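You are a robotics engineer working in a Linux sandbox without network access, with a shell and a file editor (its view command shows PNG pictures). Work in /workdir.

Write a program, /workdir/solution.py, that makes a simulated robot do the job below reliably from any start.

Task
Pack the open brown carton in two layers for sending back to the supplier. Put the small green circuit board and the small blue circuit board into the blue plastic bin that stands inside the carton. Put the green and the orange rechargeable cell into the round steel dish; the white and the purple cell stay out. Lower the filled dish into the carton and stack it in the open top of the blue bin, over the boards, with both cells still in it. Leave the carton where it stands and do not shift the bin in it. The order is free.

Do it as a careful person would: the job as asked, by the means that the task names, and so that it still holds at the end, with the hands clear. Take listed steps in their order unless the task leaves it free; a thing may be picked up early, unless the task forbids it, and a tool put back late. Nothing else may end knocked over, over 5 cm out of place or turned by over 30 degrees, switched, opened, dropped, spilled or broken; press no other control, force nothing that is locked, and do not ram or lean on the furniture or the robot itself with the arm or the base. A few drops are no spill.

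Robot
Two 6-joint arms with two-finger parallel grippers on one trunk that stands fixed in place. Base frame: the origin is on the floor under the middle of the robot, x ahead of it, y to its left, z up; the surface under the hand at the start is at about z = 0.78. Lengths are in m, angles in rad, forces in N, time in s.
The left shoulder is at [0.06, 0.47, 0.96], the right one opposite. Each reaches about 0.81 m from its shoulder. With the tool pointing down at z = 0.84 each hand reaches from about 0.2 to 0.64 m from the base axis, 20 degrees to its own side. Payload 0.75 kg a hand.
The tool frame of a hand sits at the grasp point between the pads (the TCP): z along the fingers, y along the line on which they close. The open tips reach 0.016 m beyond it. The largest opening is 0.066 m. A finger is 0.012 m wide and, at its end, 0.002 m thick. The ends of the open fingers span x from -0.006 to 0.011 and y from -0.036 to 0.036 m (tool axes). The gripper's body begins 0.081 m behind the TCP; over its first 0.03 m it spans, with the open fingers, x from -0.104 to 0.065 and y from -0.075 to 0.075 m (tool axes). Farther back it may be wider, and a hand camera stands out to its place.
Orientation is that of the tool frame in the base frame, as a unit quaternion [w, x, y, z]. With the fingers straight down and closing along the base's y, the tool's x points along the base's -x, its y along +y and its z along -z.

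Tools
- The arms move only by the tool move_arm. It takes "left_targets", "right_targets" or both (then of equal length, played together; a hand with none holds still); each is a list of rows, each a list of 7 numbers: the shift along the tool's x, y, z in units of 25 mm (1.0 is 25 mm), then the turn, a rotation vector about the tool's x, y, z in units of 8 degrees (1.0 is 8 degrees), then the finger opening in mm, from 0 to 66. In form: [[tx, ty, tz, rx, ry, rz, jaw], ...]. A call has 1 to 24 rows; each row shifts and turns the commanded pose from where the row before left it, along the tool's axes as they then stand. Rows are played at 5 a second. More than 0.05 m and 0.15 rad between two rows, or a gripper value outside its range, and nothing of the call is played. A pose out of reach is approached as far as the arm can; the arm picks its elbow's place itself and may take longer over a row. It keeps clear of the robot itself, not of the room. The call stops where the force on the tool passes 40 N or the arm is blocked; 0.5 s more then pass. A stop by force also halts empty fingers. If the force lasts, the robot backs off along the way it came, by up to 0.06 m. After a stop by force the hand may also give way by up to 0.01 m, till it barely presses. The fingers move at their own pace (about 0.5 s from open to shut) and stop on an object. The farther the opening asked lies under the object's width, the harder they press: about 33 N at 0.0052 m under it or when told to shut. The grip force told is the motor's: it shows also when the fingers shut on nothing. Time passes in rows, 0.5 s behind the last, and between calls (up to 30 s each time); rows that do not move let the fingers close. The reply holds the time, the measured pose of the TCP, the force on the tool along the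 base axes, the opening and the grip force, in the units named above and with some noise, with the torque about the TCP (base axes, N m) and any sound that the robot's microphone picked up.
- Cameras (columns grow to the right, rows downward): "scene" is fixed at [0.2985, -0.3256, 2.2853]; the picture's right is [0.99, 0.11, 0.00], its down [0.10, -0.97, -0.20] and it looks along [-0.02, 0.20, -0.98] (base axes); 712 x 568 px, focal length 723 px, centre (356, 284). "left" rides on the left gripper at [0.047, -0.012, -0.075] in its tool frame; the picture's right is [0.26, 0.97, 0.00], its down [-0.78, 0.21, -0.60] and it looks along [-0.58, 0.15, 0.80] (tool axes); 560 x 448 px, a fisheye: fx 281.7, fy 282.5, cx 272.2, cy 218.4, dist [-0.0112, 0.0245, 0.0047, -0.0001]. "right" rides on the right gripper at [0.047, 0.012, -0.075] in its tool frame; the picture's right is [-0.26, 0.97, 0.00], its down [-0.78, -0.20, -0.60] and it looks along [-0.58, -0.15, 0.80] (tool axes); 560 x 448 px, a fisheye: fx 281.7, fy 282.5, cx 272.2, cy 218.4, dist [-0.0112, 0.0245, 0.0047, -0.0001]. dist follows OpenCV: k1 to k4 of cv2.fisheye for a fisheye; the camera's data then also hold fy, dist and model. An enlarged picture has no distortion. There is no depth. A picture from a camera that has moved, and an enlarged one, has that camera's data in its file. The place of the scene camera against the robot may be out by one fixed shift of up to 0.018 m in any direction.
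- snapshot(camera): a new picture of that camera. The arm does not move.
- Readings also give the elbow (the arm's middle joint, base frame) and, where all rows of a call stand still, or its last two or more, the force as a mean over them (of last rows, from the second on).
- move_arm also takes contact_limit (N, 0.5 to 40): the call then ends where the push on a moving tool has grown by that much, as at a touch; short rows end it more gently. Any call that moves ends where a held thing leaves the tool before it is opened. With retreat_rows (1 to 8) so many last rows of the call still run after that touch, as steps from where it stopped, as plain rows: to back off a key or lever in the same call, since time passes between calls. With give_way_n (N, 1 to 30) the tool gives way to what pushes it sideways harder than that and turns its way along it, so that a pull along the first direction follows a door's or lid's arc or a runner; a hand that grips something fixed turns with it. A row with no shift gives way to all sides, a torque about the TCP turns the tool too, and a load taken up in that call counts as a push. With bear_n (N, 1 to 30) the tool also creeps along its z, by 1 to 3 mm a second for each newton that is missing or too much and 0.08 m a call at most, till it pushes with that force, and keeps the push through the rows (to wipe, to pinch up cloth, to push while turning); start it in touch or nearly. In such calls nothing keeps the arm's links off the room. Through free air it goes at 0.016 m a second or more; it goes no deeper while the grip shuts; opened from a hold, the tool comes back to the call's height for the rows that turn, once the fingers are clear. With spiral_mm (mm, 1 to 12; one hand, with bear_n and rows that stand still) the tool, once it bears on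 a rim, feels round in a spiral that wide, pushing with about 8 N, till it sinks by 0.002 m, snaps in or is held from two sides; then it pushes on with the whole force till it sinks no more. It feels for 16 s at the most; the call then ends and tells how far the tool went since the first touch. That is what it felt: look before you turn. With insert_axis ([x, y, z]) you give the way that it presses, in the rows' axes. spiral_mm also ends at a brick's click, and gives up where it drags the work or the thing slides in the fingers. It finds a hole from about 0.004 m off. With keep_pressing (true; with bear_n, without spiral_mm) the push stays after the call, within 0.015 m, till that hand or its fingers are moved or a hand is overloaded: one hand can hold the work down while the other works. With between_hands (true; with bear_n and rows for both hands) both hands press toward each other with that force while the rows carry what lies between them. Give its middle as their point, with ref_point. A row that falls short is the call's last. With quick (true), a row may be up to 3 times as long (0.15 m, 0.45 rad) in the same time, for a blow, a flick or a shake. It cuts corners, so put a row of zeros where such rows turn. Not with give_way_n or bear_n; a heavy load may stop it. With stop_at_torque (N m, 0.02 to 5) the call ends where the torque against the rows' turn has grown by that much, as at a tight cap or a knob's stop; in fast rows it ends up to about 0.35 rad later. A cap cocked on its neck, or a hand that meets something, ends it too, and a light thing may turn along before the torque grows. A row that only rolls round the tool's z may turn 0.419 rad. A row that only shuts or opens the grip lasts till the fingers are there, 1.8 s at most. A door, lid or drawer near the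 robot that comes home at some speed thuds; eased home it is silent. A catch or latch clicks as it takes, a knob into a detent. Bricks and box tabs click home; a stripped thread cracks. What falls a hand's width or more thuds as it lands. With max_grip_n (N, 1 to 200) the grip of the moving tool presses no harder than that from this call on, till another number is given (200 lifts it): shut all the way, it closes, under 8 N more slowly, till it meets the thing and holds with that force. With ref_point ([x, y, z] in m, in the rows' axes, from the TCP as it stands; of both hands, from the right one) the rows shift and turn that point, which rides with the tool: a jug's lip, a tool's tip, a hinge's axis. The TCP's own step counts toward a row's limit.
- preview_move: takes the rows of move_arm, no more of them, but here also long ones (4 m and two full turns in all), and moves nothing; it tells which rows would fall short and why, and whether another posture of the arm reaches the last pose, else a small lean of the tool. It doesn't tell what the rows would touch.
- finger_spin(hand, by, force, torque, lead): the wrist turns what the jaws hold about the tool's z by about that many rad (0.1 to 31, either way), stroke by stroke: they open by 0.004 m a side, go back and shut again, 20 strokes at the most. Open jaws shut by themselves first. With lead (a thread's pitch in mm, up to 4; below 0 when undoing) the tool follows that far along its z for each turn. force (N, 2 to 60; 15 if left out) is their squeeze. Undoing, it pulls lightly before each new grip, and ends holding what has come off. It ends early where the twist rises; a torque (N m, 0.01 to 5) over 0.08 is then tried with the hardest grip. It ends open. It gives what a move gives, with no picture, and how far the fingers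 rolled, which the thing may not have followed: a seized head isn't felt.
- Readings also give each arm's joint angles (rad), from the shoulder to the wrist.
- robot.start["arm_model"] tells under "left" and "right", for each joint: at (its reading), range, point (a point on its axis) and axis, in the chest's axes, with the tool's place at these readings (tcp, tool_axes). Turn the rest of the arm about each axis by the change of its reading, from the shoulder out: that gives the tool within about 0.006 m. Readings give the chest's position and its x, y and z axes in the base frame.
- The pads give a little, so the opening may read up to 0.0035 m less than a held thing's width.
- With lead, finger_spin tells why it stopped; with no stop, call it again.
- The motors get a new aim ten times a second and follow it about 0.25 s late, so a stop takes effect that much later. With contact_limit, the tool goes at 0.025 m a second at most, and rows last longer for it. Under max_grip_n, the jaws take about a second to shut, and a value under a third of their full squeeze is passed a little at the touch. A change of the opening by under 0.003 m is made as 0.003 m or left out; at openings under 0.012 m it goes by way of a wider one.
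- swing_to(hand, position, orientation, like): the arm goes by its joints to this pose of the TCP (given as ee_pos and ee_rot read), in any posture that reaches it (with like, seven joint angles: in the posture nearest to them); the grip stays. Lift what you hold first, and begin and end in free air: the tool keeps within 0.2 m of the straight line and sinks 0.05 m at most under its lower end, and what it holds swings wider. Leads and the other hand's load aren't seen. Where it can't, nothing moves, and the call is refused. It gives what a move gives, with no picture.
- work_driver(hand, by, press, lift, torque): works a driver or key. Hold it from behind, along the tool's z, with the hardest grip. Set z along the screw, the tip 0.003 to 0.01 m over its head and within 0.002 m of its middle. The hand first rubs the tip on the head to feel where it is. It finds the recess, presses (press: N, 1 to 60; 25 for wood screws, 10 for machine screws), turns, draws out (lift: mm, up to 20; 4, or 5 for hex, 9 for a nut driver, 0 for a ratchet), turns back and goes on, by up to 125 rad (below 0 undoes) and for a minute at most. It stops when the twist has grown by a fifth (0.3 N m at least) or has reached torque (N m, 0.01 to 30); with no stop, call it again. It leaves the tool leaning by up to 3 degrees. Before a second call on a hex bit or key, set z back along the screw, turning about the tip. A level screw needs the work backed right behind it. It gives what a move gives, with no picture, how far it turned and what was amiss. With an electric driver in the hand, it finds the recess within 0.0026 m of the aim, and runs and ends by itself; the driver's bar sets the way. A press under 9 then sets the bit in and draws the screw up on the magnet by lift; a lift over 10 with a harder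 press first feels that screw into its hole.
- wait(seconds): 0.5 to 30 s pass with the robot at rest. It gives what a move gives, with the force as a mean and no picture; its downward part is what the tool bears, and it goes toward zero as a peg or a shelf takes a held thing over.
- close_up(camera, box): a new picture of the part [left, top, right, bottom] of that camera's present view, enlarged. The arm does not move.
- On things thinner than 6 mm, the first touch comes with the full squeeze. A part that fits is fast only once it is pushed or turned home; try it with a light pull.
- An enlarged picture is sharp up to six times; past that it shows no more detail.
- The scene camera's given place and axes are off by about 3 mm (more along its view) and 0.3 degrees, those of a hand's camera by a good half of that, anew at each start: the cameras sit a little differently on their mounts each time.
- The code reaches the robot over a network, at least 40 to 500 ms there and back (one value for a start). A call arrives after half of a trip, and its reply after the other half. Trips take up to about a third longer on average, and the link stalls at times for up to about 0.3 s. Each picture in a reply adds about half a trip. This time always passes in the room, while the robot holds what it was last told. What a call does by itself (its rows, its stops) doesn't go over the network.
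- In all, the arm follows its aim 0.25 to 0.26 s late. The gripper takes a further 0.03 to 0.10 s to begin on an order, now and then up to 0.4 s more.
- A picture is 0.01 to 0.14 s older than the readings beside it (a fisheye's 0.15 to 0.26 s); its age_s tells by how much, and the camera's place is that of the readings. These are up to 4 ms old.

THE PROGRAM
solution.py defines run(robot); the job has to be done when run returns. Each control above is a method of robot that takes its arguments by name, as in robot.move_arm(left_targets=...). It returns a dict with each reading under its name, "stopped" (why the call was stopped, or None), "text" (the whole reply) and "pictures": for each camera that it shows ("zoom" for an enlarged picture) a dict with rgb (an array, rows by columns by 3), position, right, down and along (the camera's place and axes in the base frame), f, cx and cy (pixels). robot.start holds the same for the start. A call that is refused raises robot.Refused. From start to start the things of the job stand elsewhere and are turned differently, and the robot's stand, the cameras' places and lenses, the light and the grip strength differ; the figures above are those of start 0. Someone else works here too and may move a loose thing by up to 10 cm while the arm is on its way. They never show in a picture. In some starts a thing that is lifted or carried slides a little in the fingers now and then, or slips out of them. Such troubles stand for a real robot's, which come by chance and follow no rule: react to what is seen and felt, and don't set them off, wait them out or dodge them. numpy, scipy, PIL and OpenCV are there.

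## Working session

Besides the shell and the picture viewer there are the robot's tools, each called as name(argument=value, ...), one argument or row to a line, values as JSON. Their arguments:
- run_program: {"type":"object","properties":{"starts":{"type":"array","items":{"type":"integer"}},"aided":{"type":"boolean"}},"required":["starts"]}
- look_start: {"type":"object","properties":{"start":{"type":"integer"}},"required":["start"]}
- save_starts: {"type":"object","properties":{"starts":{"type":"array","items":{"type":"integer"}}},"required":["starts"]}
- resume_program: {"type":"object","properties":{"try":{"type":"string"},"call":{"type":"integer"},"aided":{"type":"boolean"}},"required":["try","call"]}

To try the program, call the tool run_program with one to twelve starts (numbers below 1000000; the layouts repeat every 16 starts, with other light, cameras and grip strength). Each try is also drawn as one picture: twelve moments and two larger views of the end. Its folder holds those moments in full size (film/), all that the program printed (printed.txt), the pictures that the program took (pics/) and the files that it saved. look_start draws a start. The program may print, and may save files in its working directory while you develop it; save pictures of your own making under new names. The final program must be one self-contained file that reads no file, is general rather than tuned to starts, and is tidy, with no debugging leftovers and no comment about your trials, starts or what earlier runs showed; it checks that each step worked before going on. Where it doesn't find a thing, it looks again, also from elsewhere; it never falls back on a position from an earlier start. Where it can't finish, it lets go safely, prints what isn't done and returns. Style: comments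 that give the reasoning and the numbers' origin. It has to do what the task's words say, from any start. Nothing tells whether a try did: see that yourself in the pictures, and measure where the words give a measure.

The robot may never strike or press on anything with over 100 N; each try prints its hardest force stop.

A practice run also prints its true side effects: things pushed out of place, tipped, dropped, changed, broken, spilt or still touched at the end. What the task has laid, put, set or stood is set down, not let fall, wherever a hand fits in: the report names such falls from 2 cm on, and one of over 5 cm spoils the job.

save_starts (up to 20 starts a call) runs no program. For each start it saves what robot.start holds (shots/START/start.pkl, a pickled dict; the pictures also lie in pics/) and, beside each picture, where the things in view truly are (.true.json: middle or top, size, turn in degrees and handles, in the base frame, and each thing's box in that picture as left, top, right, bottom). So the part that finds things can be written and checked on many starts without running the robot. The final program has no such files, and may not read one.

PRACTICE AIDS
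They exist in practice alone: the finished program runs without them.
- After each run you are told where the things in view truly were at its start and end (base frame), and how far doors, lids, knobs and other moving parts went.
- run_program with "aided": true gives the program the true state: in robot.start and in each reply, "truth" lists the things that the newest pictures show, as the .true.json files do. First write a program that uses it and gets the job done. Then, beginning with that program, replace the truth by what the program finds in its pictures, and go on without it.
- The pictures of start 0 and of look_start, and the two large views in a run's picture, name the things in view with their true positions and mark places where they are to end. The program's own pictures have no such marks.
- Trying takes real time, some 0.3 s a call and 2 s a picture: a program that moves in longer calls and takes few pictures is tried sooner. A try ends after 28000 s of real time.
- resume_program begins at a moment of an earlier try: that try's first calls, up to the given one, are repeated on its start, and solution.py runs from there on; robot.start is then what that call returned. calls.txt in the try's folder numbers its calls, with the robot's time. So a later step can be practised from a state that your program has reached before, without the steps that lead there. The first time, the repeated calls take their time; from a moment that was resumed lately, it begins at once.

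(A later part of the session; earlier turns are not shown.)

```bash
cd /workdir; cat parts/p1.py parts/p2.py
```

```text
import itertools

import cv2
import numpy as np
from scipy.linalg import block_diag
from scipy.spatial import ConvexHull
from scipy.spatial.transform import Rotation

DEG = np.pi / 180
UP = np.array([0.0, 0.0, 1.0])
DOWN = np.diag([-1.0, 1.0, -1.0])       # the tool's axes with the fingers straight down


class Setback(Exception):
    """A step did not work out; the job goes on from a fresh look at everything."""


# ---------------------------------------------------------------- poses (4 x 4 matrices)

def turn(vector):
    vector = np.array(vector, float)
    return Rotation.from_rotvec(vector.reshape(-1, 3)).as_matrix().reshape(vector.shape + (3,))


def turn_vector(matrix):
    return Rotation.from_matrix(matrix).as_rotvec()


def pose(position=(0, 0, 0), axes=np.eye(3)):
    """A frame, or a stack of frames where the position or the axes are stacks."""
    position = np.asarray(position, float)
    out = np.zeros(np.broadcast_shapes(position.shape[:-1], axes.shape[:-2]) + (4, 4))
    out[..., :3, :3], out[..., :3, 3], out[..., 3, 3] = axes, position, 1
    return out


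def flat_pose(x, y, z, yaw):
    return pose((x, y, z), turn(UP * yaw))


def yaw_of(frame):
    return np.arctan2(frame[1, 0], frame[0, 0])


def place(frame, points):
    """Points given in the frame, in base axes; a stack of frames gives a stack of point sets."""
    origin = frame[:3, 3] if frame.ndim == 2 else frame[..., None, :3, 3]
    return np.asarray(points) @ frame[..., :3, :3].swapaxes(-1, -2) + origin


def inverse(frame):
    return pose(-frame[:3, :3].T @ frame[:3, 3], frame[:3, :3].T)


def shifted(frame, shift):
    return pose(frame[..., :3, 3] + shift, frame[..., :3, :3])


def nudged(frame, change):
    """The frame shifted by change[:3] and turned about its own origin by change[3:], in base axes."""
    return pose(frame[..., :3, 3] + change[..., :3], turn(change[..., 3:]) @ frame[..., :3, :3])


def change_between(first, second):
    return np.r_[second[:3, 3] - first[:3, 3], turn_vector(second[:3, :3] @ first[:3, :3].T)]


def gap(first, second):
    """How far two frames are apart, in m; a turn counts as the way of a point 5 cm out."""
    return np.linalg.norm(change_between(first, second) * [1, 1, 1, 0.05, 0.05, 0.05])


def unit(vector):
    return vector / (np.linalg.norm(vector, axis=-1, keepdims=True) + 1e-12)


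def angle_about(axis, first, second):
    return np.arctan2((np.cross(first, second) * axis).sum(-1), (first * second).sum(-1))


def heading(angle):
    return np.stack([np.cos(angle), np.sin(angle), np.zeros_like(angle)], -1)


def wrapped(angle):
    return (angle + np.pi) % (2 * np.pi) - np.pi


def combinations(*values):
    return np.array(list(itertools.product(*values)), float)


def circle(radius, z, count):
    return radius * heading(np.arange(count) * 2 * np.pi / count) + z * UP


# ---------------------------------------------------------------- shapes
# Sizes in m, measured on enlarged pictures of the things. Each thing's origin is the middle
# of its foot; a cell's is its centre, with its axis along x.

BENCH = 0.78                                    # height of the bench, from the robot's description
CARTON = np.array([0.125, 0.105, 0.180])        # half length, half width, height
CARD = 0.004                                    # thickness of the carton's walls and floor
BIN = np.array([0.1175, 0.075, 0.125])          # half length and half width at the rim, height
BIN_TOP_INSIDE = np.array([0.105, 0.0715])      # free half sizes at the rim (a ledge takes some length)
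BIN_FLOOR_INSIDE = np.array([0.107, 0.064])     # and at the floor: the walls slope
BIN_FLOOR = 0.004
BOARD = np.array([0.045, 0.030, 0.007])         # half length, half width, height of its face on the spacers
RELAY = np.array([0.0222, 0.0116, 0.022])       # middle of the relay's top on the board
RELAY_HALF = np.array([0.0125, 0.0095])
TERMINAL = np.array([-0.0015, -0.0235, 0.0175]) # and of the terminal block's, which is green on both boards
CELL_HALF, CELL_RADIUS = 0.024, 0.007           # of its coloured wrap; the button stands 2 mm out
DISH_RIM, DISH_HEIGHT = 0.075, 0.042            # radius and height of the rim
DISH_FLOOR_RADIUS, DISH_FLOOR = 0.0628, 0.014   # the floor stands this high on the dish's foot
DISH_WALL = 0.0036                              # thickness of its wall
DISH_FOOT_RADIUS = 0.045
DISH_SEAT = 0.090                               # its foot's height in the bin's frame when it hangs in the bin's top


class Solid:
    """A convex body: it hides what lies behind it, and its outline can be fitted to a picture."""

    def __init__(self, points, bare_ends=False):
        hull = ConvexHull(points)
        self.points, self.middle = points, points.mean(0)
        self.planes = np.unique(hull.equations.round(9), axis=0)
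        self.triangles = points[hull.simplices]
        edges = np.array([(*np.intersect1d(hull.simplices[a], hull.simplices[b]), a, b)
                          for a, near in enumerate(hull.neighbors) for b in near
                          if a < b and hull.equations[a, :3] @ hull.equations[b, :3] < 0.9999])
        self.ends, self.faces = points[edges[:, :2]], hull.equations[edges[:, 2:]]
        self.coloured = (np.abs(self.faces[..., 0]) < 0.99) | (not bare_ends)

    def outline(self, eye):
        """The edges round the coloured faces that the eye sees."""
        facing = (self.faces[..., :3] @ eye + self.faces[..., 3] > 0) & self.coloured
        return self.ends[facing[:, 0] != facing[:, 1]]

    def hides(self, eye, points, margin):
        """Whether the sight lines to the points pass through the body, grown by the margin."""
        height = self.planes[:, :3] @ eye + self.planes[:, 3] - margin
        rate = (points - eye) @ self.planes[:, :3].T
        crossing = -height / np.where(np.abs(rate) < 1e-12, 1e-12, rate)
        enter = np.where(rate < 0, crossing, 0.0).max(-1)
        leave = np.where(rate >= 0, crossing, 1.0).min(-1)
        return np.maximum(enter, 0) < np.minimum(leave, 1)


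class Line:
    """A curve through the points, such as a rim."""

    def __init__(self, points, closed=True):
        self.middle = points.mean(0)
        self.ends = np.stack([points, np.roll(points, -1, 0)], 1)[:None if closed else -1]

    def outline(self, eye):
        return self.ends


def box(half_x, half_y, low, high):
    return combinations((-half_x, half_x), (-half_y, half_y), (low, high))


def rectangle(half_x, half_y, z):
    return Line(combinations((-half_x, half_x), (-half_y, half_y), (z,))[[0, 1, 3, 2]])


def edge_points(shapes, spacing):
    """Points along all edges of the shapes."""
    points = np.vstack([np.linspace(first, second, int(np.linalg.norm(second - first) / spacing) + 2)
                        for shape in shapes for first, second in shape.ends])
    return np.unique(points.round(5), axis=0)


def patch(half_x, half_y, middle):
    """Points that cover a level rectangle."""
    return combinations(np.linspace(-half_x, half_x, 9), np.linspace(-half_y, half_y, 5), (0,)) + middle


CARTON_BODY = Solid(box(*CARTON[:2], 0, CARTON[2]))
BIN_RIM = rectangle(*BIN)
BOARD_PLATE = Solid(box(*BOARD[:2], BOARD[2] - 0.0016, BOARD[2]))
BOARD_BODY = Solid(box(*BOARD[:2], 0, BOARD[2]))
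RELAY_BODY = Solid(box(*RELAY_HALF, BOARD[2], RELAY[2]) + RELAY * [1, 1, 0])
TERMINAL_BODY = Solid(box(0.0155, 0.0035, BOARD[2], TERMINAL[2]) + TERMINAL * [1, 1, 0])
CELL_BODY = Solid(np.vstack([circle(CELL_RADIUS, z, 12) for z in (-CELL_HALF, CELL_HALF)])[:, [2, 0, 1]], bare_ends=True)
DISH_RIM_LINE = Line(circle(DISH_RIM, DISH_HEIGHT - 0.0005, 72))
DISH_FLOOR_LINE = Line(circle(DISH_FLOOR_RADIUS, DISH_FLOOR, 72))
DISH_BODY = Solid(np.vstack([circle(DISH_RIM, DISH_HEIGHT, 16), circle(DISH_FLOOR_RADIUS + DISH_WALL, DISH_FLOOR - 0.002, 16),
                             circle(DISH_FOOT_RADIUS, 0, 16)]))

# The hand, in tool axes, from enlarged side views of the gripper; they agree with the robot's description.
TIP = 0.016             # the fingertips reach this far beyond the TCP
PAD_X = 0.004           # the middle of the pads lies this far off the TCP along the tool's x
# The finger on the +y side, its pad at y = 0. It widens from 11 x 2 mm at the tip to 56 x 27 mm at its root.
FINGER = np.vstack([combinations((PAD_X - wide, PAD_X + wide), (inner, outer), (z,)) for z, wide, inner, outer in
                    ((TIP, 0.0055, 0.0, 0.002), (-0.030, 0.020, 0.003, 0.023), (-0.052, 0.028, 0.005, 0.027),
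                     (-0.072, 0.022, 0.005, 0.027))])
FINGERS = {side: Solid(FINGER * [1, side, 1]) for side in (-1, 1)}
# Its outline near the tip, as the hand's camera sees it.
FINGER_OUTLINE = np.array([(-0.0149, 0.0037, -0.0218), (-0.0012, 0, TIP), (0.009, 0, TIP), (0.0152, 0.0161, -0.017)])
HAND_BODY = [Solid(points) for points in (
    combinations((-0.018, 0.018), (-0.075, 0.075), (-0.072, -0.100)),           # the fingers' rail
    combinations((-0.040, 0.032), (-0.045, 0.045), (-0.085, -0.105)),           # and its back
    combinations((0.020, 0.065), (-0.024, 0.024), (-0.070, -0.098)),            # the camera
    combinations((-0.042, 0.022), (-0.030, 0.030), (-0.100, -0.225)),           # the wrist
    combinations((-0.070, -0.030), (-0.020, 0.020), (-0.112, -0.135)),          # a bracket, and the block on it
    np.array([(x, y, z) for y in (-0.023, 0.023)
              for x, z in ((-0.106, -0.094), (-0.117, -0.116), (-0.075, -0.136), (-0.064, -0.113))]))]
HAND_POINTS = edge_points(HAND_BODY, 0.012)
FINGER_POINTS = edge_points([FINGERS[1]], 0.012)


def finger_points(opening):
    """Points on both fingers' edges; a stack of openings gives a stack of them."""
    one = FINGER_POINTS + np.asarray(opening)[..., None, None] * [0, 0.5, 0]
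    return np.concatenate([one, one * [1, -1, 1]], -2)
```

```bash
cd /workdir; cat parts/p3.py parts/p4.py
```

```text
# ---------------------------------------------------------------- pictures

# Per colour: the range of its hue in degrees, its least saturation, and a mix of red, green and blue that
# is high on it. The things' hues are 25 (carton, cell), 125 to 140 (cell, board) and 222 (bin, board); the
# purple cell's is 264. Green may be paler, as under glare: no stain or shadow on the bench is greenish.
COLOURS = {"orange": (14, 44, 0.13, (1.0, 0.0, -1.0)), "green": (95, 175, 0.06, (-0.6, 1.0, -0.4)),
           "blue": (195, 245, 0.13, (-0.7, -0.3, 1.0))}


def white_gains(rgb):
    """Gains that take out a camera's colour cast: the brightest greyish pixels are the white bench."""
    pixels = rgb.reshape(-1, 3).astype(np.float32)
    high, low = pixels.max(1), pixels.min(1)
    pixels = pixels[(high < 250) & (high > 40) & (high - low < 0.25 * high)]
    if len(pixels) < 1000:
        return np.ones(3, np.float32)
    pixels = pixels[pixels.sum(1) >= np.percentile(pixels.sum(1), 60)]
    return 1 / np.median(pixels / pixels.mean(1, keepdims=True), 0)


class View:
    """A picture with its camera. `frame` is where the camera is taken to be; a fit may correct it."""

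    def __init__(self, picture, gains):
        axes = np.array([picture["right"], picture["down"], picture["along"]], float).T
        self.frame = pose(picture["position"], turn(turn_vector(axes)))
        self.focal = np.array([picture["f"], picture.get("fy", picture["f"])])
        self.centre = np.array([picture["cx"], picture["cy"]])
        self.dist = picture.get("dist") if picture.get("model") == "fisheye" else None
        self.rgb = cv2.GaussianBlur(picture["rgb"].astype(np.float32) * gains.astype(np.float32), (0, 0), 0.7)
        self.size = np.array(self.rgb.shape[1::-1])
        self.hsv = cv2.cvtColor(self.rgb / 255, cv2.COLOR_RGB2HSV)
        self.blind = np.zeros(self.rgb.shape[:2], np.float32)      # 1 where the hand or its load is in the way

    def pixels(self, points, frame=None):
        local = place(inverse(self.frame if frame is None else frame), points)
        if self.dist is None:
            return self.centre + self.focal * local[..., :2] / np.maximum(local[..., 2:], 1e-3)
        off = np.linalg.norm(local[..., :2], axis=-1, keepdims=True) + 1e-12
        angle = np.minimum(np.arctan2(off, local[..., 2:]), 1.6)
        bent = angle * (1 + sum(k * angle ** (2 * i + 2) for i, k in enumerate(self.dist)))
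        return self.centre + self.focal * local[..., :2] * bent / off

    def sample(self, image, pixels, outside=0.0):
        pixels = np.asarray(pixels, np.float32)
        if pixels.size == 0:
            return np.zeros(pixels.shape[:-1] + image.shape[2:])
        if pixels.ndim == 2:
            return self.sample(image, pixels[:, None], outside)[:, 0]
        return cv2.remap(image, pixels[..., 0], pixels[..., 1], cv2.INTER_LINEAR, borderValue=(outside,) * 3)

    def free(self, pixels):
        return self.sample(self.blind, pixels, 1.0) < 0.01

    def cover(self, solid, frame, grow):
        """Mark the body as in the way, and `grow` pixels around it. Its edges are curved in a fisheye."""
        sides = np.linspace(solid.triangles, np.roll(solid.triangles, -1, 1), 6, axis=2)
        for outline in self.pixels(place(frame, sides.reshape(len(sides), -1, 3))).astype(np.int32):
            cv2.fillPoly(self.blind, [outline], 1.0)
            cv2.polylines(self.blind, [outline], True, 1.0, 2 * grow)

    def mask(self, colour, least=0.0):
        """1 where the picture has that colour. Dark pixels need more saturation: theirs is mostly grain."""
        low, high, palest, _ = COLOURS[colour]
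        least = max(least, palest)
        hue, saturation, value = cv2.split(self.hsv)
        return ((hue > low) & (hue < high) & (saturation * value > least * value + 0.012)).astype(np.float32)


class Part:
    """An outline to be fitted: a shape, its colour (None: any sharp line), and a test for what is in sight."""

    def __init__(self, shape, colour, in_sight=None):
        self.shape, self.colour, self.in_sight = shape, colour, in_sight


def outline_samples(view, camera, part, frame):
    """Points about 7 pixels apart on the part's outline, their pixels and the outward normals there."""
    eye = place(inverse(frame), camera[:3, 3])
    ends = part.shape.outline(eye)
    along = ends[:, 1] - ends[:, 0]
    lengths = np.linalg.norm(along, axis=1)
    spacing = 7 * max(np.linalg.norm(eye - part.shape.middle), 0.05) / view.focal[0]
    marks = np.arange(spacing / 2, lengths.sum(), max(spacing, lengths.sum() / 300))
    edge = np.searchsorted(np.cumsum(lengths), marks)
    points = ends[edge, 1] - unit(along[edge]) * (np.cumsum(lengths)[edge] - marks)[:, None]
    world = place(frame, points)
    pixels = view.pixels(world, camera)
    tangent = unit(view.pixels(place(frame, points + 1e-4 * unit(along[edge])), camera) - pixels)
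    normals = tangent[:, ::-1] * [1, -1]
    inward = view.pixels(place(frame, points + 1e-4 * unit(part.shape.middle - points)), camera) - pixels
    normals *= -np.sign((normals * inward).sum(1, keepdims=True))
    seen = (pixels > 3).all(1) & (pixels < view.size - 4).all(1) & view.free(pixels)
    if part.in_sight is not None:
        seen &= part.in_sight(camera[:3, 3], world, frame)
    return points[seen], pixels[seen], normals[seen]


def edge_offsets(view, colour, pixels, normals, reach):
    """How far out along each normal the picture has its edge, in pixels; NaN where it has none."""
    steps = np.arange(-reach - 4, reach + 5)
    lines = pixels[:, None] + steps[:, None] * normals[:, None]
    sideways = normals[:, None, ::-1] * [1, -1]
    rgb = sum(view.sample(view.rgb, lines + s * sideways) for s in (-1.5, 0, 1.5)) / 3
    free = view.free(lines)
    count = 2 * reach + 1

    def at(values, shift):
        return values[:, 4 + shift:4 + shift + count]

    if colour is None:
        # Polished steel has no colour of its own: take the steepest change of any kind.
        slope = np.sqrt((np.gradient(np.log(rgb + 20), axis=1) ** 2).mean(-1))
        strength = (at(slope, -1) + at(slope, 0) + at(slope, 1)) / 3
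        usable = strength > 0.025
        strength = np.sqrt(strength)
    elif colour == "dark":
        level = rgb.mean(-1)
        strength = np.maximum(at(level, 1) - at(level, -1), 0)
        usable = (strength > 6) & (at(level, 3) > 1.5 * at(level, -3))
    else:
        level = rgb @ np.array(COLOURS[colour][3], np.float32)
        inside = view.sample(view.mask(colour), lines)
        strength = np.maximum(at(level, -1) - at(level, 1), 0)
        usable = (at(inside, -3) + at(inside, -2) > 1.2) & (strength > 2.5) & (
            at(level, 3) + at(level, 4) < 0.5 * (at(level, -3) + at(level, -2)))
    usable &= at(free, -4) & at(free, 4)
    score = strength * usable * np.exp(-0.5 * (np.arange(-reach, reach + 1) / (0.8 * reach)) ** 2)
    rows, best = np.arange(len(pixels)), np.clip(score.argmax(1), 1, count - 2)
    before, peak, after = (strength[rows, best + s] for s in (-1, 0, 1))
    fine = np.clip(0.5 * (before - after) / np.minimum(before - 2 * peak + after, -1e-6), -1, 1)
    return np.where(score.max(1) > 0, best - reach + fine, np.nan)


class Fit:
    """Fit outlines to a picture.

    build(x) gives the camera's frame and one frame a part; x has the mean 0 and the given spread
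    (standard deviations or a covariance) beforehand. The edges are sought first as far off as
    `reach` (an angle), then ever nearer. Afterwards x, cov, camera and frames hold the result, and
    for each part `shown` the number of outline points in sight and `found` the share with an edge
    (`share` is that of all parts together).
    """

    def __init__(self, view, parts, build, spread, reach, start=None):
        spread = np.asarray(spread, float)
        prior = np.linalg.inv(spread) if spread.ndim == 2 else np.diag(spread ** -2)
        x = np.zeros(len(prior)) if start is None else np.array(start, float)
        widest = max(reach * view.focal[0], 4)
        self.cov = np.linalg.inv(prior)
        for pixels in [widest] + [max(widest * 0.6 ** i, 4) for i in range(int(np.log(widest / 4) / 0.51) + 3)]:
            marks = self._marks(view, parts, build(x), int(pixels))
            weights = np.concatenate([mark[3] for mark in marks])
            if len(weights) == 0:
                break
            misses = self._misses(view, marks, build(x))
            rates = np.array([self._misses(view, marks, build(x + 1e-5 * step)) - misses
                              for step in np.eye(len(x))]).T / 1e-5
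            move = np.zeros(len(x))
            for scale in (0.6, 0.4, 0.3, 0.25):     # edges of other things count less and less
                robust = weights / (1 + ((misses + rates @ move) / (scale * pixels)) ** 2) ** 2
                self.cov = np.linalg.inv(prior + rates.T @ (rates * robust[:, None]))
                move = -self.cov @ (prior @ x + rates.T @ (robust * misses))
            x = x + move
        self.x, (self.camera, self.frames) = x, build(x)
        self.shown, self.found = [], []
        for part, frame in zip(parts, self.frames):
            _, pixels, normals = outline_samples(view, self.camera, part, frame)
            close = np.abs(edge_offsets(view, part.colour, pixels, normals, 4)) < 2 if len(pixels) else [False]
            self.shown.append(len(pixels))
            self.found.append(float(np.mean(close)))
        self.share = np.dot(self.shown, self.found) / max(sum(self.shown), 1)

    @staticmethod
    def _marks(view, parts, built, reach):
        camera, frames = built
        marks = []
        for part, frame in zip(parts, frames):
            points, pixels, normals = outline_samples(view, camera, part, frame)
            offsets = edge_offsets(view, part.colour, pixels, normals, reach) if len(points) else np.zeros(0)
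            has = np.isfinite(offsets)
            # An edge is good to 0.7 pixels and a shape to 0.4 mm. Neighbours err alike, so a part
            # counts as 20 separate readings at the most.
            distance = np.linalg.norm(place(frame, points[has]) - camera[:3, 3], axis=1)
            weights = min(1, 20 / max(has.sum(), 1)) / (0.7 ** 2 + (0.0004 * view.focal[0] / distance) ** 2)
            marks.append((points[has], pixels[has] + offsets[has, None] * normals[has], normals[has], weights))
        return marks

    @staticmethod
    def _misses(view, marks, built):
        camera, frames = built
        return np.concatenate([((view.pixels(place(frame, points), camera) - edges) * normals).sum(1)
                               for (points, edges, normals, _), frame in zip(marks, frames)])


def through_opening(eye, points, frame, z, inside):
    """Whether the sight lines to points below a rim, z above the frame, pass it where inside(x, y) holds."""
    eye, points = place(inverse(frame), eye), place(inverse(frame), points)
    share = np.clip((z - points[..., 2:]) / np.maximum(eye[2] - points[..., 2:], 1e-6), 0, 1)
    crossing = points + share * (eye - points)
    return inside(crossing[..., 0], crossing[..., 1]) | (points[..., 2] > z) | (eye[2] < z)


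def seen_in_box(eye, points, frame, half_x, half_y, z):
    return through_opening(eye, points, frame, z, lambda x, y: (np.abs(x) < half_x - 0.002) & (np.abs(y) < half_y - 0.002))


def seen_in_dish(eye, points, dish):
    return through_opening(eye, points, dish, DISH_HEIGHT, lambda x, y: np.hypot(x, y) < DISH_RIM - 0.003)


def hidden_by(solids, frame, eye, points, margin=0.002):
    """Whether any of the solids, standing at the frame, is between the eye and each point."""
    back = inverse(frame)
    return np.any([solid.hides(place(back, eye), place(back, points), margin) for solid in solids], 0)


GRID = 0.0025


class Surface:
    """A level area as a picture shows it, laid out on a grid: here patterns are sought."""

    def __init__(self, view, frame, half, in_sight):
        self.view, self.frame, self.in_sight = view, frame, in_sight
        self.grid = np.stack(np.meshgrid(*(np.arange(-h, h, GRID) for h in half), 0.0, indexing="ij"), -1)[:, :, 0]

    def layer(self, image, z):
        """The image as it lies z above the area, and where that is in sight."""
        points = place(self.frame, self.grid + z * UP)
        pixels = self.view.pixels(points)
        return self.view.sample(image, pixels), self.view.free(pixels) & self.in_sight(self.view.frame[:3, 3], points)

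    @staticmethod
    def mean_over(layer, points, weights=1.0):
        """For each grid point, the layer's mean over the points laid around it."""
        cells = np.rint(points[:, :2] / GRID).astype(int)
        reach = np.abs(cells).max()
        kernel = np.zeros((2 * reach + 1,) * 2, np.float32)
        np.add.at(kernel, tuple((cells + reach).T), weights / len(points))
        return cv2.filter2D(layer.astype(np.float32), -1, kernel, borderType=cv2.BORDER_CONSTANT)

    def colour_match(self, pattern, yaws, saturation=0.0):
        """A pattern lists (points, colour, whether they have it); the score is the product of the shares that agree."""
        scores = np.ones((len(yaws),) + self.grid.shape[:2], np.float32)
        for points, colour, has in pattern:
            mask, seen = self.layer(self.view.mask(colour, saturation), points[0, 2])
            agrees = np.where(seen, mask if has else 1 - mask, 0.4 if has else 0.7)     # what is hidden may agree
            for score, yaw in zip(scores, yaws):
                score *= self.mean_over(agrees, points @ turn(UP * yaw).T)
        return scores.max(0), yaws[scores.argmax(0)]

    def ring_match(self, rings):
        """For rings (radius, z): how well the picture's edges run along them, whichever side is brighter."""
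        score = 0
        for radius, z in rings:
            level, seen = self.layer(np.log(self.view.rgb.mean(-1) + 20), z)
            along_x, along_y = np.gradient(level)
            # Squaring doubles an edge's angle, which makes both signs alike; faint edges count less.
            edges = seen * (along_x + 1j * along_y) ** 2 / (along_x ** 2 + along_y ** 2 + 0.02 ** 2)
            points = circle(radius, 0, 180)
            doubled = ((points[:, 0] + 1j * points[:, 1]) / radius) ** 2
            score += self.mean_over(edges.real, points, doubled.real) + self.mean_over(edges.imag, points, doubled.imag)
        return score / len(rings), np.zeros_like(score)

    def best_places(self, scores, yaws, least, z):
        """The frames at the three best scores that are at least 2 cm apart."""
        places = []
        while len(places) < 3 and scores.max() > least:
            best = np.unravel_index(scores.argmax(), scores.shape)
            places.append(self.frame @ flat_pose(*self.grid[best][:2], z, yaws[best]))
            scores = scores * (np.linalg.norm(self.grid - self.grid[best], axis=-1) > 0.02)
        return places


# ---------------------------------------------------------------- the arms
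# The six joints, in the order used here: base, shoulder, elbow, forearm roll, wrist pitch, wrist roll.

# Friction lets a joint rest short of its aim, whichever way it went. From commanded against read angles:
# this much, and at shoulder and elbow more for each metre that the wrist is out, as their load grows.
DEAD_BAND = np.array([0.15, 0.35, 0.2, 0.1, 0.1, 0.1]) * DEG
DEAD_BAND_GROWTH = np.array([0, 1.8, 0.6, 0, 0, 0]) * DEG
# The angles that plans keep to. They lie inside the joints' ranges, and away from the stretched elbow
# and the straight wrist, where the joints swing widely for small moves. The elbow's upper end keeps
# the hand off the arm's own base.
LOWEST = np.array([-np.pi, -2.6, 0.55, -1.3, 0.35, -2.8])
HIGHEST = np.array([np.pi, -0.2, 2.5, 1.3, 2.1, 2.8])


class Arm:
    """One arm. `read` is the tool's pose by the motors, `tool` its true pose as far as that is known."""

    def __init__(self, robot, side, errors):
        self.robot, self.side = robot, side
        model = robot.start["arm_model"][side]
        shoulder, elbow, wrist = np.array(model["point"])[[1, 3, 5]]
        self.shoulder = place(pose(robot.start["chest position"], np.array(robot.start["chest axes"]).T), shoulder)
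        self.upper, self.fore, self.hand = np.linalg.norm([elbow - shoulder, wrist - elbow, model["tcp"] - wrist], axis=1)
        self.errors = errors            # the six joints' offsets, then the shift and turn that they leave unexplained
        self.mount = None               # how the camera sits off its nominal place, once measured
        self.play = np.zeros(6)         # how far each joint's aim is ahead of it
        self.jaw = 0.066                # the opening that is asked for
        self.load = None                # the thing in the hand,
        self.grip = None                # the tool's pose in its frame as planned,
        self.held = None                # its frame in the tool's as last seen,
        self.width = None               # the opening at which it was gripped,
        self.taken = None               # and from which spot, with which pose of the tool
        self.note(robot.start)
        self.last_look = self.read

    def note(self, reply):
        w, x, y, z = reply[self.side + "_ee_rot"]
        self.read = pose(reply[self.side + "_ee_pos"], Rotation.from_quat([x, y, z, w]).as_matrix())
        self.opening = reply[self.side + "_opening"]

    def linkage(self, tool):
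        """The joints' angles for a pose (or a stack of them), elbow up, and the tool's shift and turn per joint."""
        tcp, along = tool[..., :3, 3], tool[..., :3, 2]
        wrist = tcp - self.hand * along
        out = wrist - self.shoulder
        span = np.linalg.norm(out, axis=-1)
        bearing = np.arctan2(out[..., 1], out[..., 0])
        across = heading(bearing + np.pi / 2)
        rise = np.arctan2(out[..., 2], np.hypot(out[..., 0], out[..., 1])) + np.arccos(np.clip(
            (self.upper ** 2 + span ** 2 - self.fore ** 2) / (2 * self.upper * span), -1, 1))
        upper = np.cos(rise)[..., None] * heading(bearing) + np.sin(rise)[..., None] * UP
        elbow = self.shoulder + self.upper * upper
        fore = unit(wrist - elbow)
        hinge = unit(np.cross(fore, along))
        angles = np.stack([bearing, -rise, angle_about(across, upper, fore), angle_about(fore, across, hinge),
                           angle_about(hinge, fore, along), angle_about(along, hinge, tool[..., :3, 1])], -1)
        axes = np.stack(np.broadcast_arrays(UP, across, across, fore, hinge, along), -2)
        pivots = np.stack(np.broadcast_arrays(self.shoulder, self.shoulder, elbow, wrist, wrist, wrist), -2)
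        return angles, np.concatenate([np.cross(axes, tcp[..., None, :] - pivots), axes], -1).swapaxes(-1, -2)

    def error_at(self, read):
        return self.linkage(read)[1] @ self.errors[:6] + self.errors[6:]

    @property
    def tool(self):
        return nudged(self.read, self.error_at(self.read))

    def reading_for(self, tool):
        read = tool
        for _ in range(3):
            read = nudged(tool, -self.error_at(read))
        return read

    def strain(self, tools):
        """How far the poses take the worst joint beyond the angles that plans keep to; below 0 within them."""
        angles = self.linkage(self.reading_for(tools))[0]
        return np.maximum(LOWEST - angles, angles - HIGHEST)[..., 1:].max(-1)

    def within_reach(self, path):
        """The poses, each leant towards the shoulder as little as it takes to keep the elbow bent."""
        away = np.cross(UP, unit((self.shoulder - path[:, :3, 3]) * [1, 1, 0]))
        leans = np.arange(0, 30)[:, None, None] * DEG * np.c_[0 * away, away]
        options = nudged(path, leans)
        bent = self.linkage(self.reading_for(options))[0][..., 2] >= LOWEST[2] - 0.05
        return options[bent.argmax(0), np.arange(len(path))]

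    def between(self, first, second, step):
        """Poses along the straight way. The yaw is counted from the arm's bearing, so the wrist never winds up."""
        ends = []
        for tool in (first, second):
            bearing = self.linkage(tool)[0][0]
            lean = np.cross(-UP, tool[:3, 2])
            lean = unit(lean) * np.arctan2(np.linalg.norm(lean), -tool[2, 2])
            ends.append(np.r_[tool[:3, 3], lean, bearing + wrapped(yaw_of(turn(-lean) @ tool[:3, :3] @ DOWN) - bearing)])
        way = ends[1] - ends[0]
        count = int(np.ceil(max(np.linalg.norm(way[:3]), 0.22 * np.linalg.norm(way[3:]), 1e-6) / step))
        mixed = ends[0] + np.arange(1, count + 1)[:, None] / count * way
        return pose(mixed[:, :3], turn(mixed[:, 3:6]) @ turn(mixed[:, 6:] * UP) @ DOWN)

    def follow(self, path):
        """Go through the true poses, each joint aimed ahead by its dead band. Gives why it stopped, or None."""
        path = np.concatenate([self.read[None], self.reading_for(path)])
        angles, rates = self.linkage(path)
        out = np.linalg.norm((path[:, :3, 3] - self.hand * path[:, :3, 2] - self.shoulder)[:, :2], axis=1)
        bands, plays = DEAD_BAND + out[:, None] * DEAD_BAND_GROWTH, [self.play]
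        for moved, band in zip(wrapped(np.diff(angles, axis=0)), bands[1:]):
            # A joint is swung through its band only for a real move, not for one as small as the arm's scatter.
            plays.append(np.clip(plays[-1] + 5 * moved, -band, band))
        aims = nudged(path, (rates @ np.array(plays)[..., None])[..., 0])
        rows = []
        for first, second in zip(aims, aims[1:]):
            step = change_between(np.eye(4), inverse(first) @ second)
            parts = int(max(np.linalg.norm(step[:3]) / 0.048, np.linalg.norm(step[3:]) / 0.145)) + 1    # a row's limits
            rows += [np.r_[turn(-step[3:] * i / parts) @ step[:3] / 0.025, step[3:] / (8 * DEG)] / parts for i in range(parts)]
        stopped = self.send(rows + [np.zeros(6)])
        self.play = np.zeros(6) if stopped else plays[-1]
        return stopped

    def ease(self, goal):
        """Take back the part of the last move that the tool could not follow, and with it the push."""
        shift = self.read[:3, :3].T @ (self.tool[:3, 3] - goal[:3, 3])
        self.send([np.r_[shift / 0.025, 0, 0, 0], np.zeros(6)])

    def send(self, rows):
        for at in range(0, len(rows), 24):
            targets = [[*map(float, row), 1000 * float(self.jaw)] for row in rows[at:at + 24]]
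            try:
                reply = self.robot.move_arm(**{self.side + "_targets": targets})
            except self.robot.Refused as refusal:
                raise Setback(f"a move was refused: {refusal}")
            self.note(reply)
            if reply["stopped"]:
                return reply["stopped"]
        return None

    def set_jaw(self, opening):
        """Open or shut the fingers with the arm at rest; they take up to a second."""
        self.jaw = opening
        self.send([np.zeros(6)] * 4)
```

```bash
cd /workdir; sed -n 1,260p parts/p5.py
```

```text
# ---------------------------------------------------------------- the things of the job

def tool_axes(yaw, pitch=0.0, roll=0.0):
    """Fingers down, turned by the yaw, then leant about the closing line (pitch) and across it (roll)."""
    yaw, pitch, roll = np.broadcast_arrays(yaw, pitch, roll)
    return turn(yaw[..., None] * UP) @ DOWN @ turn(pitch[..., None] * [0, 1, 0]) @ turn(roll[..., None] * [1, 0, 0])


def with_pads_at(points, axes, depth):
    """The tool poses at which the points lie midway between the pads, `depth` up from the fingertips."""
    return pose(points - axes @ [PAD_X, 0, TIP - depth], axes)


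class Thing:
    """A loose thing. `spot` is where it was last seen ("bench", "bin", "dish", "hand" or None), `frame` how it lay.

    Each kind tells how to find it (places, parts), its signed distance from points in its frame, and how to
    take and leave it: grips and rests turn rows of numbers, within grip_range and rest_range, into poses
    and a measure of how much each is disliked, so that a search can weigh them against the room for the hand.
    """
    rest = 0.0          # height of its origin over what it lies on
    slide = 0.0         # for this last stretch the fingers come and go along their own axis, not straight down
    give = np.array([0.004, 0.0007, 0.002, 0.02, 0.2, 0.02])    # in tool axes, how far the pads let it shift and turn

    def __init__(self, name, colour=None):
        self.name, self.colour = name, colour
        self.spot = self.frame = None
        self.tries = 0
        self.points = edge_points(self.solids, 0.012)


class Board(Thing):
    """A circuit board. It is taken by its relay: held so, it hangs lowest, and the hand is too wide for the bin."""
    goal = "bin"
    solids = [BOARD_BODY, RELAY_BODY, TERMINAL_BODY]
    least_width = 0.015
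    depth = 0.009       # the fingertips go this far down the relay's 15 mm

    def places(self, surface, spot):
        pattern = [(np.vstack([patch(0.022, 0.020, (-0.019, 0.006, BOARD[2])),
                               patch(0.040, 0.001, (0, 0.026, BOARD[2]))]), self.colour, True),
                   (patch(0.009, 0.006, RELAY), self.colour, False)]
        if spot == "bin" and self.colour == "blue":     # blue on blue: its green terminal block tells it
            pattern += [(patch(0.012, 0.001, TERMINAL), "green", True),
                        (edge_points([rectangle(0.022, 0.010, 0)], 0.004) + TERMINAL, "green", False)]
        else:
            pattern.append((edge_points([rectangle(BOARD[0] + 0.006, BOARD[1] + 0.006, BOARD[2])], 0.005), self.colour, False))
        return surface.best_places(*surface.colour_match(pattern, np.arange(0, 360, 10) * DEG), 0.2, 0)

    def parts(self, in_sight, spot):
        def uncovered(eye, points, frame):
            return in_sight(eye, points) & ~hidden_by([RELAY_BODY, TERMINAL_BODY], frame, eye, points, 0.001)
        if self.colour == "green" or spot == "bench":
            return [Part(BOARD_PLATE, self.colour, uncovered)]
        # Against the blue bin, and with glare on it, the blue board has only plain edges and its terminal block.
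        return [Part(TERMINAL_BODY, "green", lambda eye, points, frame: in_sight(eye, points)),
                Part(BOARD_PLATE, None, uncovered) if spot == "hand" else
                Part(RELAY_BODY, None, lambda eye, points, frame: in_sight(eye, points))]

    def distance(self, points):
        return box_distance(points - UP * RELAY[2] / 2, np.r_[BOARD[:2], RELAY[2] / 2])

    # A grip's numbers: one of four sides, and the pitch.
    grip_range = [(0, 4), (-45 * DEG, 45 * DEG)]

    def grips(self, numbers):
        """Tool poses in the thing's frame, the openings to come with, and how much each grip is disliked."""
        side, pitch = np.floor(numbers[:, 0]), numbers[:, 1]
        lengthwise = side % 2 == 1
        tools = with_pads_at(RELAY - UP * self.depth / 2, tool_axes(side * np.pi / 2, pitch), self.depth / 2)
        # Crosswise, a finger must pass between the relay and a capacitor 11 mm from it.
        # From side 1 the board reaches towards the bin's end, which leaves most room for the other one.
        dislike = np.abs(pitch) / (30 * DEG) + 1.5 * ~lengthwise + 0.5 * (side == 3)
        return tools, np.where(lengthwise, 0.043, 0.030), dislike

    # x, y and yaw in the bin, the tilts about the bin's axes, and the height left to fall. The hand's rail
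    # is wider than the bin and would stop on its rim 15 mm early; tilted, one end of the rail dips into
    # the bin and the board's far end comes down on the floor.
    rest_range = [(-0.075, 0.075), (-0.03, 0.03), (-np.pi, np.pi), (-16 * DEG, 16 * DEG), (-8 * DEG, 8 * DEG), (0, 0.015)]

    def rests(self, numbers):
        x, y, yaw, about_x, about_y, fall = numbers.T
        axes = turn(np.c_[about_x, about_y, 0 * x]) @ turn(yaw[:, None] * UP)
        corners = box(*BOARD[:2], 0, 0) @ axes.swapaxes(1, 2)
        from_middle = (np.sign(x)[:, None] * (x[:, None] + corners[..., 0])).min(1)    # each keeps to its half of the bin
        dislike = (about_x / (14 * DEG)) ** 2 + (about_y / (8 * DEG)) ** 2 + fall / 0.0015 + np.maximum(0.012 - from_middle, 0) / 0.003
        return pose(np.c_[x, y, fall - corners[..., 2].min(1)], axes), dislike


class Cell(Thing):
    goal = "dish"
    solids = [CELL_BODY]
    rest = CELL_RADIUS
    least_width = 0.009

    def places(self, surface, spot):
        pattern = [(patch(0.020, 0.003, UP * CELL_RADIUS), self.colour, True),
                   (edge_points([rectangle(CELL_HALF + 0.008, CELL_RADIUS + 0.008, CELL_RADIUS)], 0.004), self.colour, False)]
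        # Both ends look alike, so the yaws are counted round the last one known.
        last = 0 if self.frame is None else yaw_of(inverse(surface.frame) @ self.frame)
        yaws = last + np.arange(-90, 90, 10) * DEG
        # The steel mirrors a cell, but paler than its wrap, whose saturation is 0.7 (orange) or 0.45 (green).
        vivid = [0.45 if self.colour == "orange" else 0.28] * (spot == "dish")
        return [frame for saturation in vivid + [0.0]
                for frame in surface.best_places(*surface.colour_match(pattern, yaws, saturation), 0.3, self.rest)]

    def parts(self, in_sight, spot):
        return [Part(CELL_BODY, self.colour, lambda eye, points, frame: in_sight(eye, points))]

    def distance(self, points):
        return corner_distance(np.abs(points[..., 0]) - CELL_HALF, np.hypot(points[..., 1], points[..., 2]) - CELL_RADIUS)

    # One of four sides, the pitch and the roll. Beside a wall the hand's rail has no room across the
    # cell; then the cell is taken by its ends, with the hand leaning away.
    grip_range = [(0, 4), (-45 * DEG, 45 * DEG), (-15 * DEG, 15 * DEG)]

    def grips(self, numbers):
        side, pitch = np.floor(numbers[:, 0]), numbers[:, 1]
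        by_ends = side % 2 == 1
        roll = numbers[:, 2] * ~by_ends
        axes = tool_axes(side * np.pi / 2, pitch, roll)
        # The lowest corner of the shut fingertips comes to 1 mm over what the cell lies on.
        drop = 0.0055 * np.abs(np.sin(pitch)) + (CELL_RADIUS + 0.002) * np.abs(np.sin(roll))
        depth = (CELL_RADIUS - 0.001 - drop) / -axes[:, 2, 2]
        tools = shifted(with_pads_at(np.zeros(3), axes, 0), depth[:, None] * axes[:, :, 2])
        dislike = np.abs(pitch) / (30 * DEG) + np.abs(roll) / (12 * DEG) + 0.8 * by_ends
        return tools, np.where(by_ends, 0.066, 0.034), dislike

    rest_range = [(-0.035, 0.035), (-0.035, 0.035), (-np.pi, np.pi)]    # x, y and yaw on the dish's floor

    def rests(self, numbers):
        x, y, yaw = numbers.T
        return pose(np.c_[x, y, 0 * x + CELL_RADIUS + 0.001], turn(yaw[:, None] * UP)), np.hypot(x, y) / 0.03


class Dish(Thing):
    """The steel dish. It is pinched by its sloping wall, the fingers leaning out along it."""
    goal = "bin"
    solids = [DISH_BODY]
    least_width = 0.0012
    depth = 0.014       # the fingertips go this far down the wall, and stay above a cell that lies against it
    slope = 21 * DEG
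    slide = 0.025
    give = np.array([0.004, 0.0007, 0.002, 0.07, 0.2, 0.05])    # its weight is far off the pads, and twists them

    def places(self, surface, spot):
        rings = [(DISH_RIM - 0.001, DISH_HEIGHT), (DISH_FLOOR_RADIUS, DISH_FLOOR)]
        return surface.best_places(*surface.ring_match(rings), 0.2, 0)

    def parts(self, in_sight, spot):
        return [Part(DISH_RIM_LINE, None, lambda eye, points, frame: in_sight(eye, points)),
                Part(DISH_FLOOR_LINE, None, lambda eye, points, frame: in_sight(eye, points) & seen_in_dish(eye, points, frame))]

    def distance(self, points, inside=False):
        share = np.clip((points[..., 2] - DISH_FLOOR) / (DISH_HEIGHT - DISH_FLOOR), -1, 1)
        out = np.hypot(points[..., 0], points[..., 1]) - DISH_FLOOR_RADIUS - share * (DISH_RIM - DISH_WALL - DISH_FLOOR_RADIUS)
        return corner_distance(np.where(inside, -out, out - DISH_WALL), points[..., 2] - DISH_HEIGHT)

    # Where on the rim, which way round the hand is, and the pitch.
    grip_range = [(-np.pi, np.pi), (0, 2), (-25 * DEG, 25 * DEG)]

    def grips(self, numbers):
        azimuth, flip, pitch = numbers[:, 0], np.floor(numbers[:, 1]), numbers[:, 2]
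        axes = turn(heading(azimuth + np.pi / 2) * self.slope) @ tool_axes(azimuth + (flip - 0.5) * np.pi, pitch)
        points = (DISH_RIM - DISH_WALL / 2 - self.depth / 2 * np.tan(self.slope)) * heading(azimuth) + UP * (DISH_HEIGHT - self.depth / 2)
        return with_pads_at(points, axes, self.depth / 2), np.full(len(numbers), 0.026), np.abs(pitch) / (20 * DEG)

    rest_range = [(-0.012, 0.012), (-np.pi, np.pi), (-5 * DEG, 5 * DEG), (-5 * DEG, 5 * DEG)]     # x, yaw and tilts in the bin

    def rests(self, numbers):
        x, yaw, about_x, about_y = numbers.T
        axes = turn(np.c_[about_x, about_y, 0 * x]) @ turn(yaw[:, None] * UP)
        rim = np.c_[x, 0 * x, DISH_HEIGHT + 0.001 + DISH_RIM * np.abs(about_x)]     # the lower side just meets the bin
        return pose(rim - DISH_HEIGHT * axes[:, :, 2], axes), (x / 0.012) ** 2 + (about_x ** 2 + about_y ** 2) / (3 * DEG) ** 2


def corner_distance(first, second):
    """Signed distance from a body, given those from two of its sides that meet at a right angle."""
    return np.hypot(np.maximum(first, 0), np.maximum(second, 0)) + np.minimum(np.maximum(first, second), 0)


def outline_distance(points, half):
    return corner_distance(np.abs(points[..., 0]) - half[..., 0], np.abs(points[..., 1]) - half[..., 1])


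def box_distance(points, half):
    return corner_distance(outline_distance(points, half), np.abs(points[..., 2]) - half[2])


# ---------------------------------------------------------------- what is known of the work place

# Standard deviations of what is unknown at first. The joints' offsets account for the "2 to 6 degrees"
# by which a hand lies off its readings; they leave about 1.5 mm and 0.4 degrees, which change with the posture.
OFFSET_SPREAD = np.array([1.5, 1.0, 1.0, 3.0, 2.5, 2.5]) * DEG
REST_SPREAD = np.array([0.002] * 3 + [0.5 * DEG] * 3)
SCENE_SPREAD = np.array([0.010] * 3 + [0.3 * DEG] * 3)
MOUNT_SPREAD = np.array([0.002] * 3 + [0.2 * DEG] * 3)
BOX_SPREAD = np.array([0.02, 0.02, 6 * DEG] * 2)                    # carton and bin, as the pattern search finds them
LYING_SPREAD = np.array([0.01, 0.01, 0.0004, 0.006, 0.006, 0.2])    # a thing that lies flat
STANDING_SPREAD = np.r_[LYING_SPREAD[:5], 1e-4]                     # the dish is round, so its yaw is held
HANGING_SPREAD = np.array([0.005] * 3 + [0.15, 0.15, 1e-4])         # the dish in the bin's top
SCENE, BOXES = slice(24, 30), slice(30, 36)
WORK_AREA = (pose((0.40, 0, BENCH)), (0.32, 0.72))                  # the part of the bench that the arms reach


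class Room:
    """A Kalman filter over both arms' errors, the scene camera's error and the places of carton and bin,
    and the loose things as they were last seen."""

    def __init__(self, robot):
        self.robot = robot
        self.gains = {camera: white_gains(picture["rgb"]) for camera, picture in robot.start["pictures"].items()}
        self.state = np.zeros(36)
        self.cov = np.diag(np.r_[OFFSET_SPREAD, REST_SPREAD, OFFSET_SPREAD, REST_SPREAD, SCENE_SPREAD, BOX_SPREAD] ** 2)
        self.arms = [Arm(robot, "left", self.state[:12]), Arm(robot, "right", self.state[12:24])]
        self.boards = [Board("green board", "green"), Board("blue board", "blue")]
        self.cells = [Cell("green cell", "green"), Cell("orange cell", "orange")]
        self.dish = Dish("dish")
        self.things = self.boards + self.cells + [self.dish]
        self.clutter = []

    @staticmethod
    def boxes_at(numbers):
        return flat_pose(*numbers[:2], BENCH, numbers[2]), flat_pose(*numbers[3:5], BENCH + CARD, numbers[5])

    @property
    def carton(self):
        return self.boxes_at(self.state[BOXES])[0]

    @property
    def bin(self):
        return self.boxes_at(self.state[BOXES])[1]

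    # ------------ pictures

    def attach(self, view, base, rates):
        """Tie the view's camera to the filter: it rides on `base`, which is off by rates @ state."""
        riding = inverse(base) @ view.frame
        view.rates = rates
        view.camera = lambda change: nudged(base, rates @ self.state + change) @ riding
        view.frame = view.camera(0)
        return view

    def scene_view(self, whole=None, around=None, half=None):
        """The scene camera's picture, or, given that, a new enlarged one that reaches `half` around a point."""
        if whole is None:
            picture = self.robot.snapshot(camera="scene")["pictures"]["scene"]
        else:
            size = half * whole.focal[0] / np.linalg.norm(around - whole.frame[:3, 3]) * whole.size / whole.size[1]
            middle = np.clip(whole.pixels(around), size, whole.size - size)
            box = [int(edge) for edge in (*(middle - size), *(middle + size))]
            picture = self.robot.close_up(camera="scene", box=box)["pictures"]["zoom"]
        view = View(picture, self.gains["scene"])
        return self.attach(view, view.frame, np.eye(36)[SCENE])

    def hand_view(self, arm):
        view = View(self.robot.snapshot(camera=arm.side)["pictures"][arm.side], self.gains[arm.side])
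        camera = inverse(arm.read) @ view.frame
```

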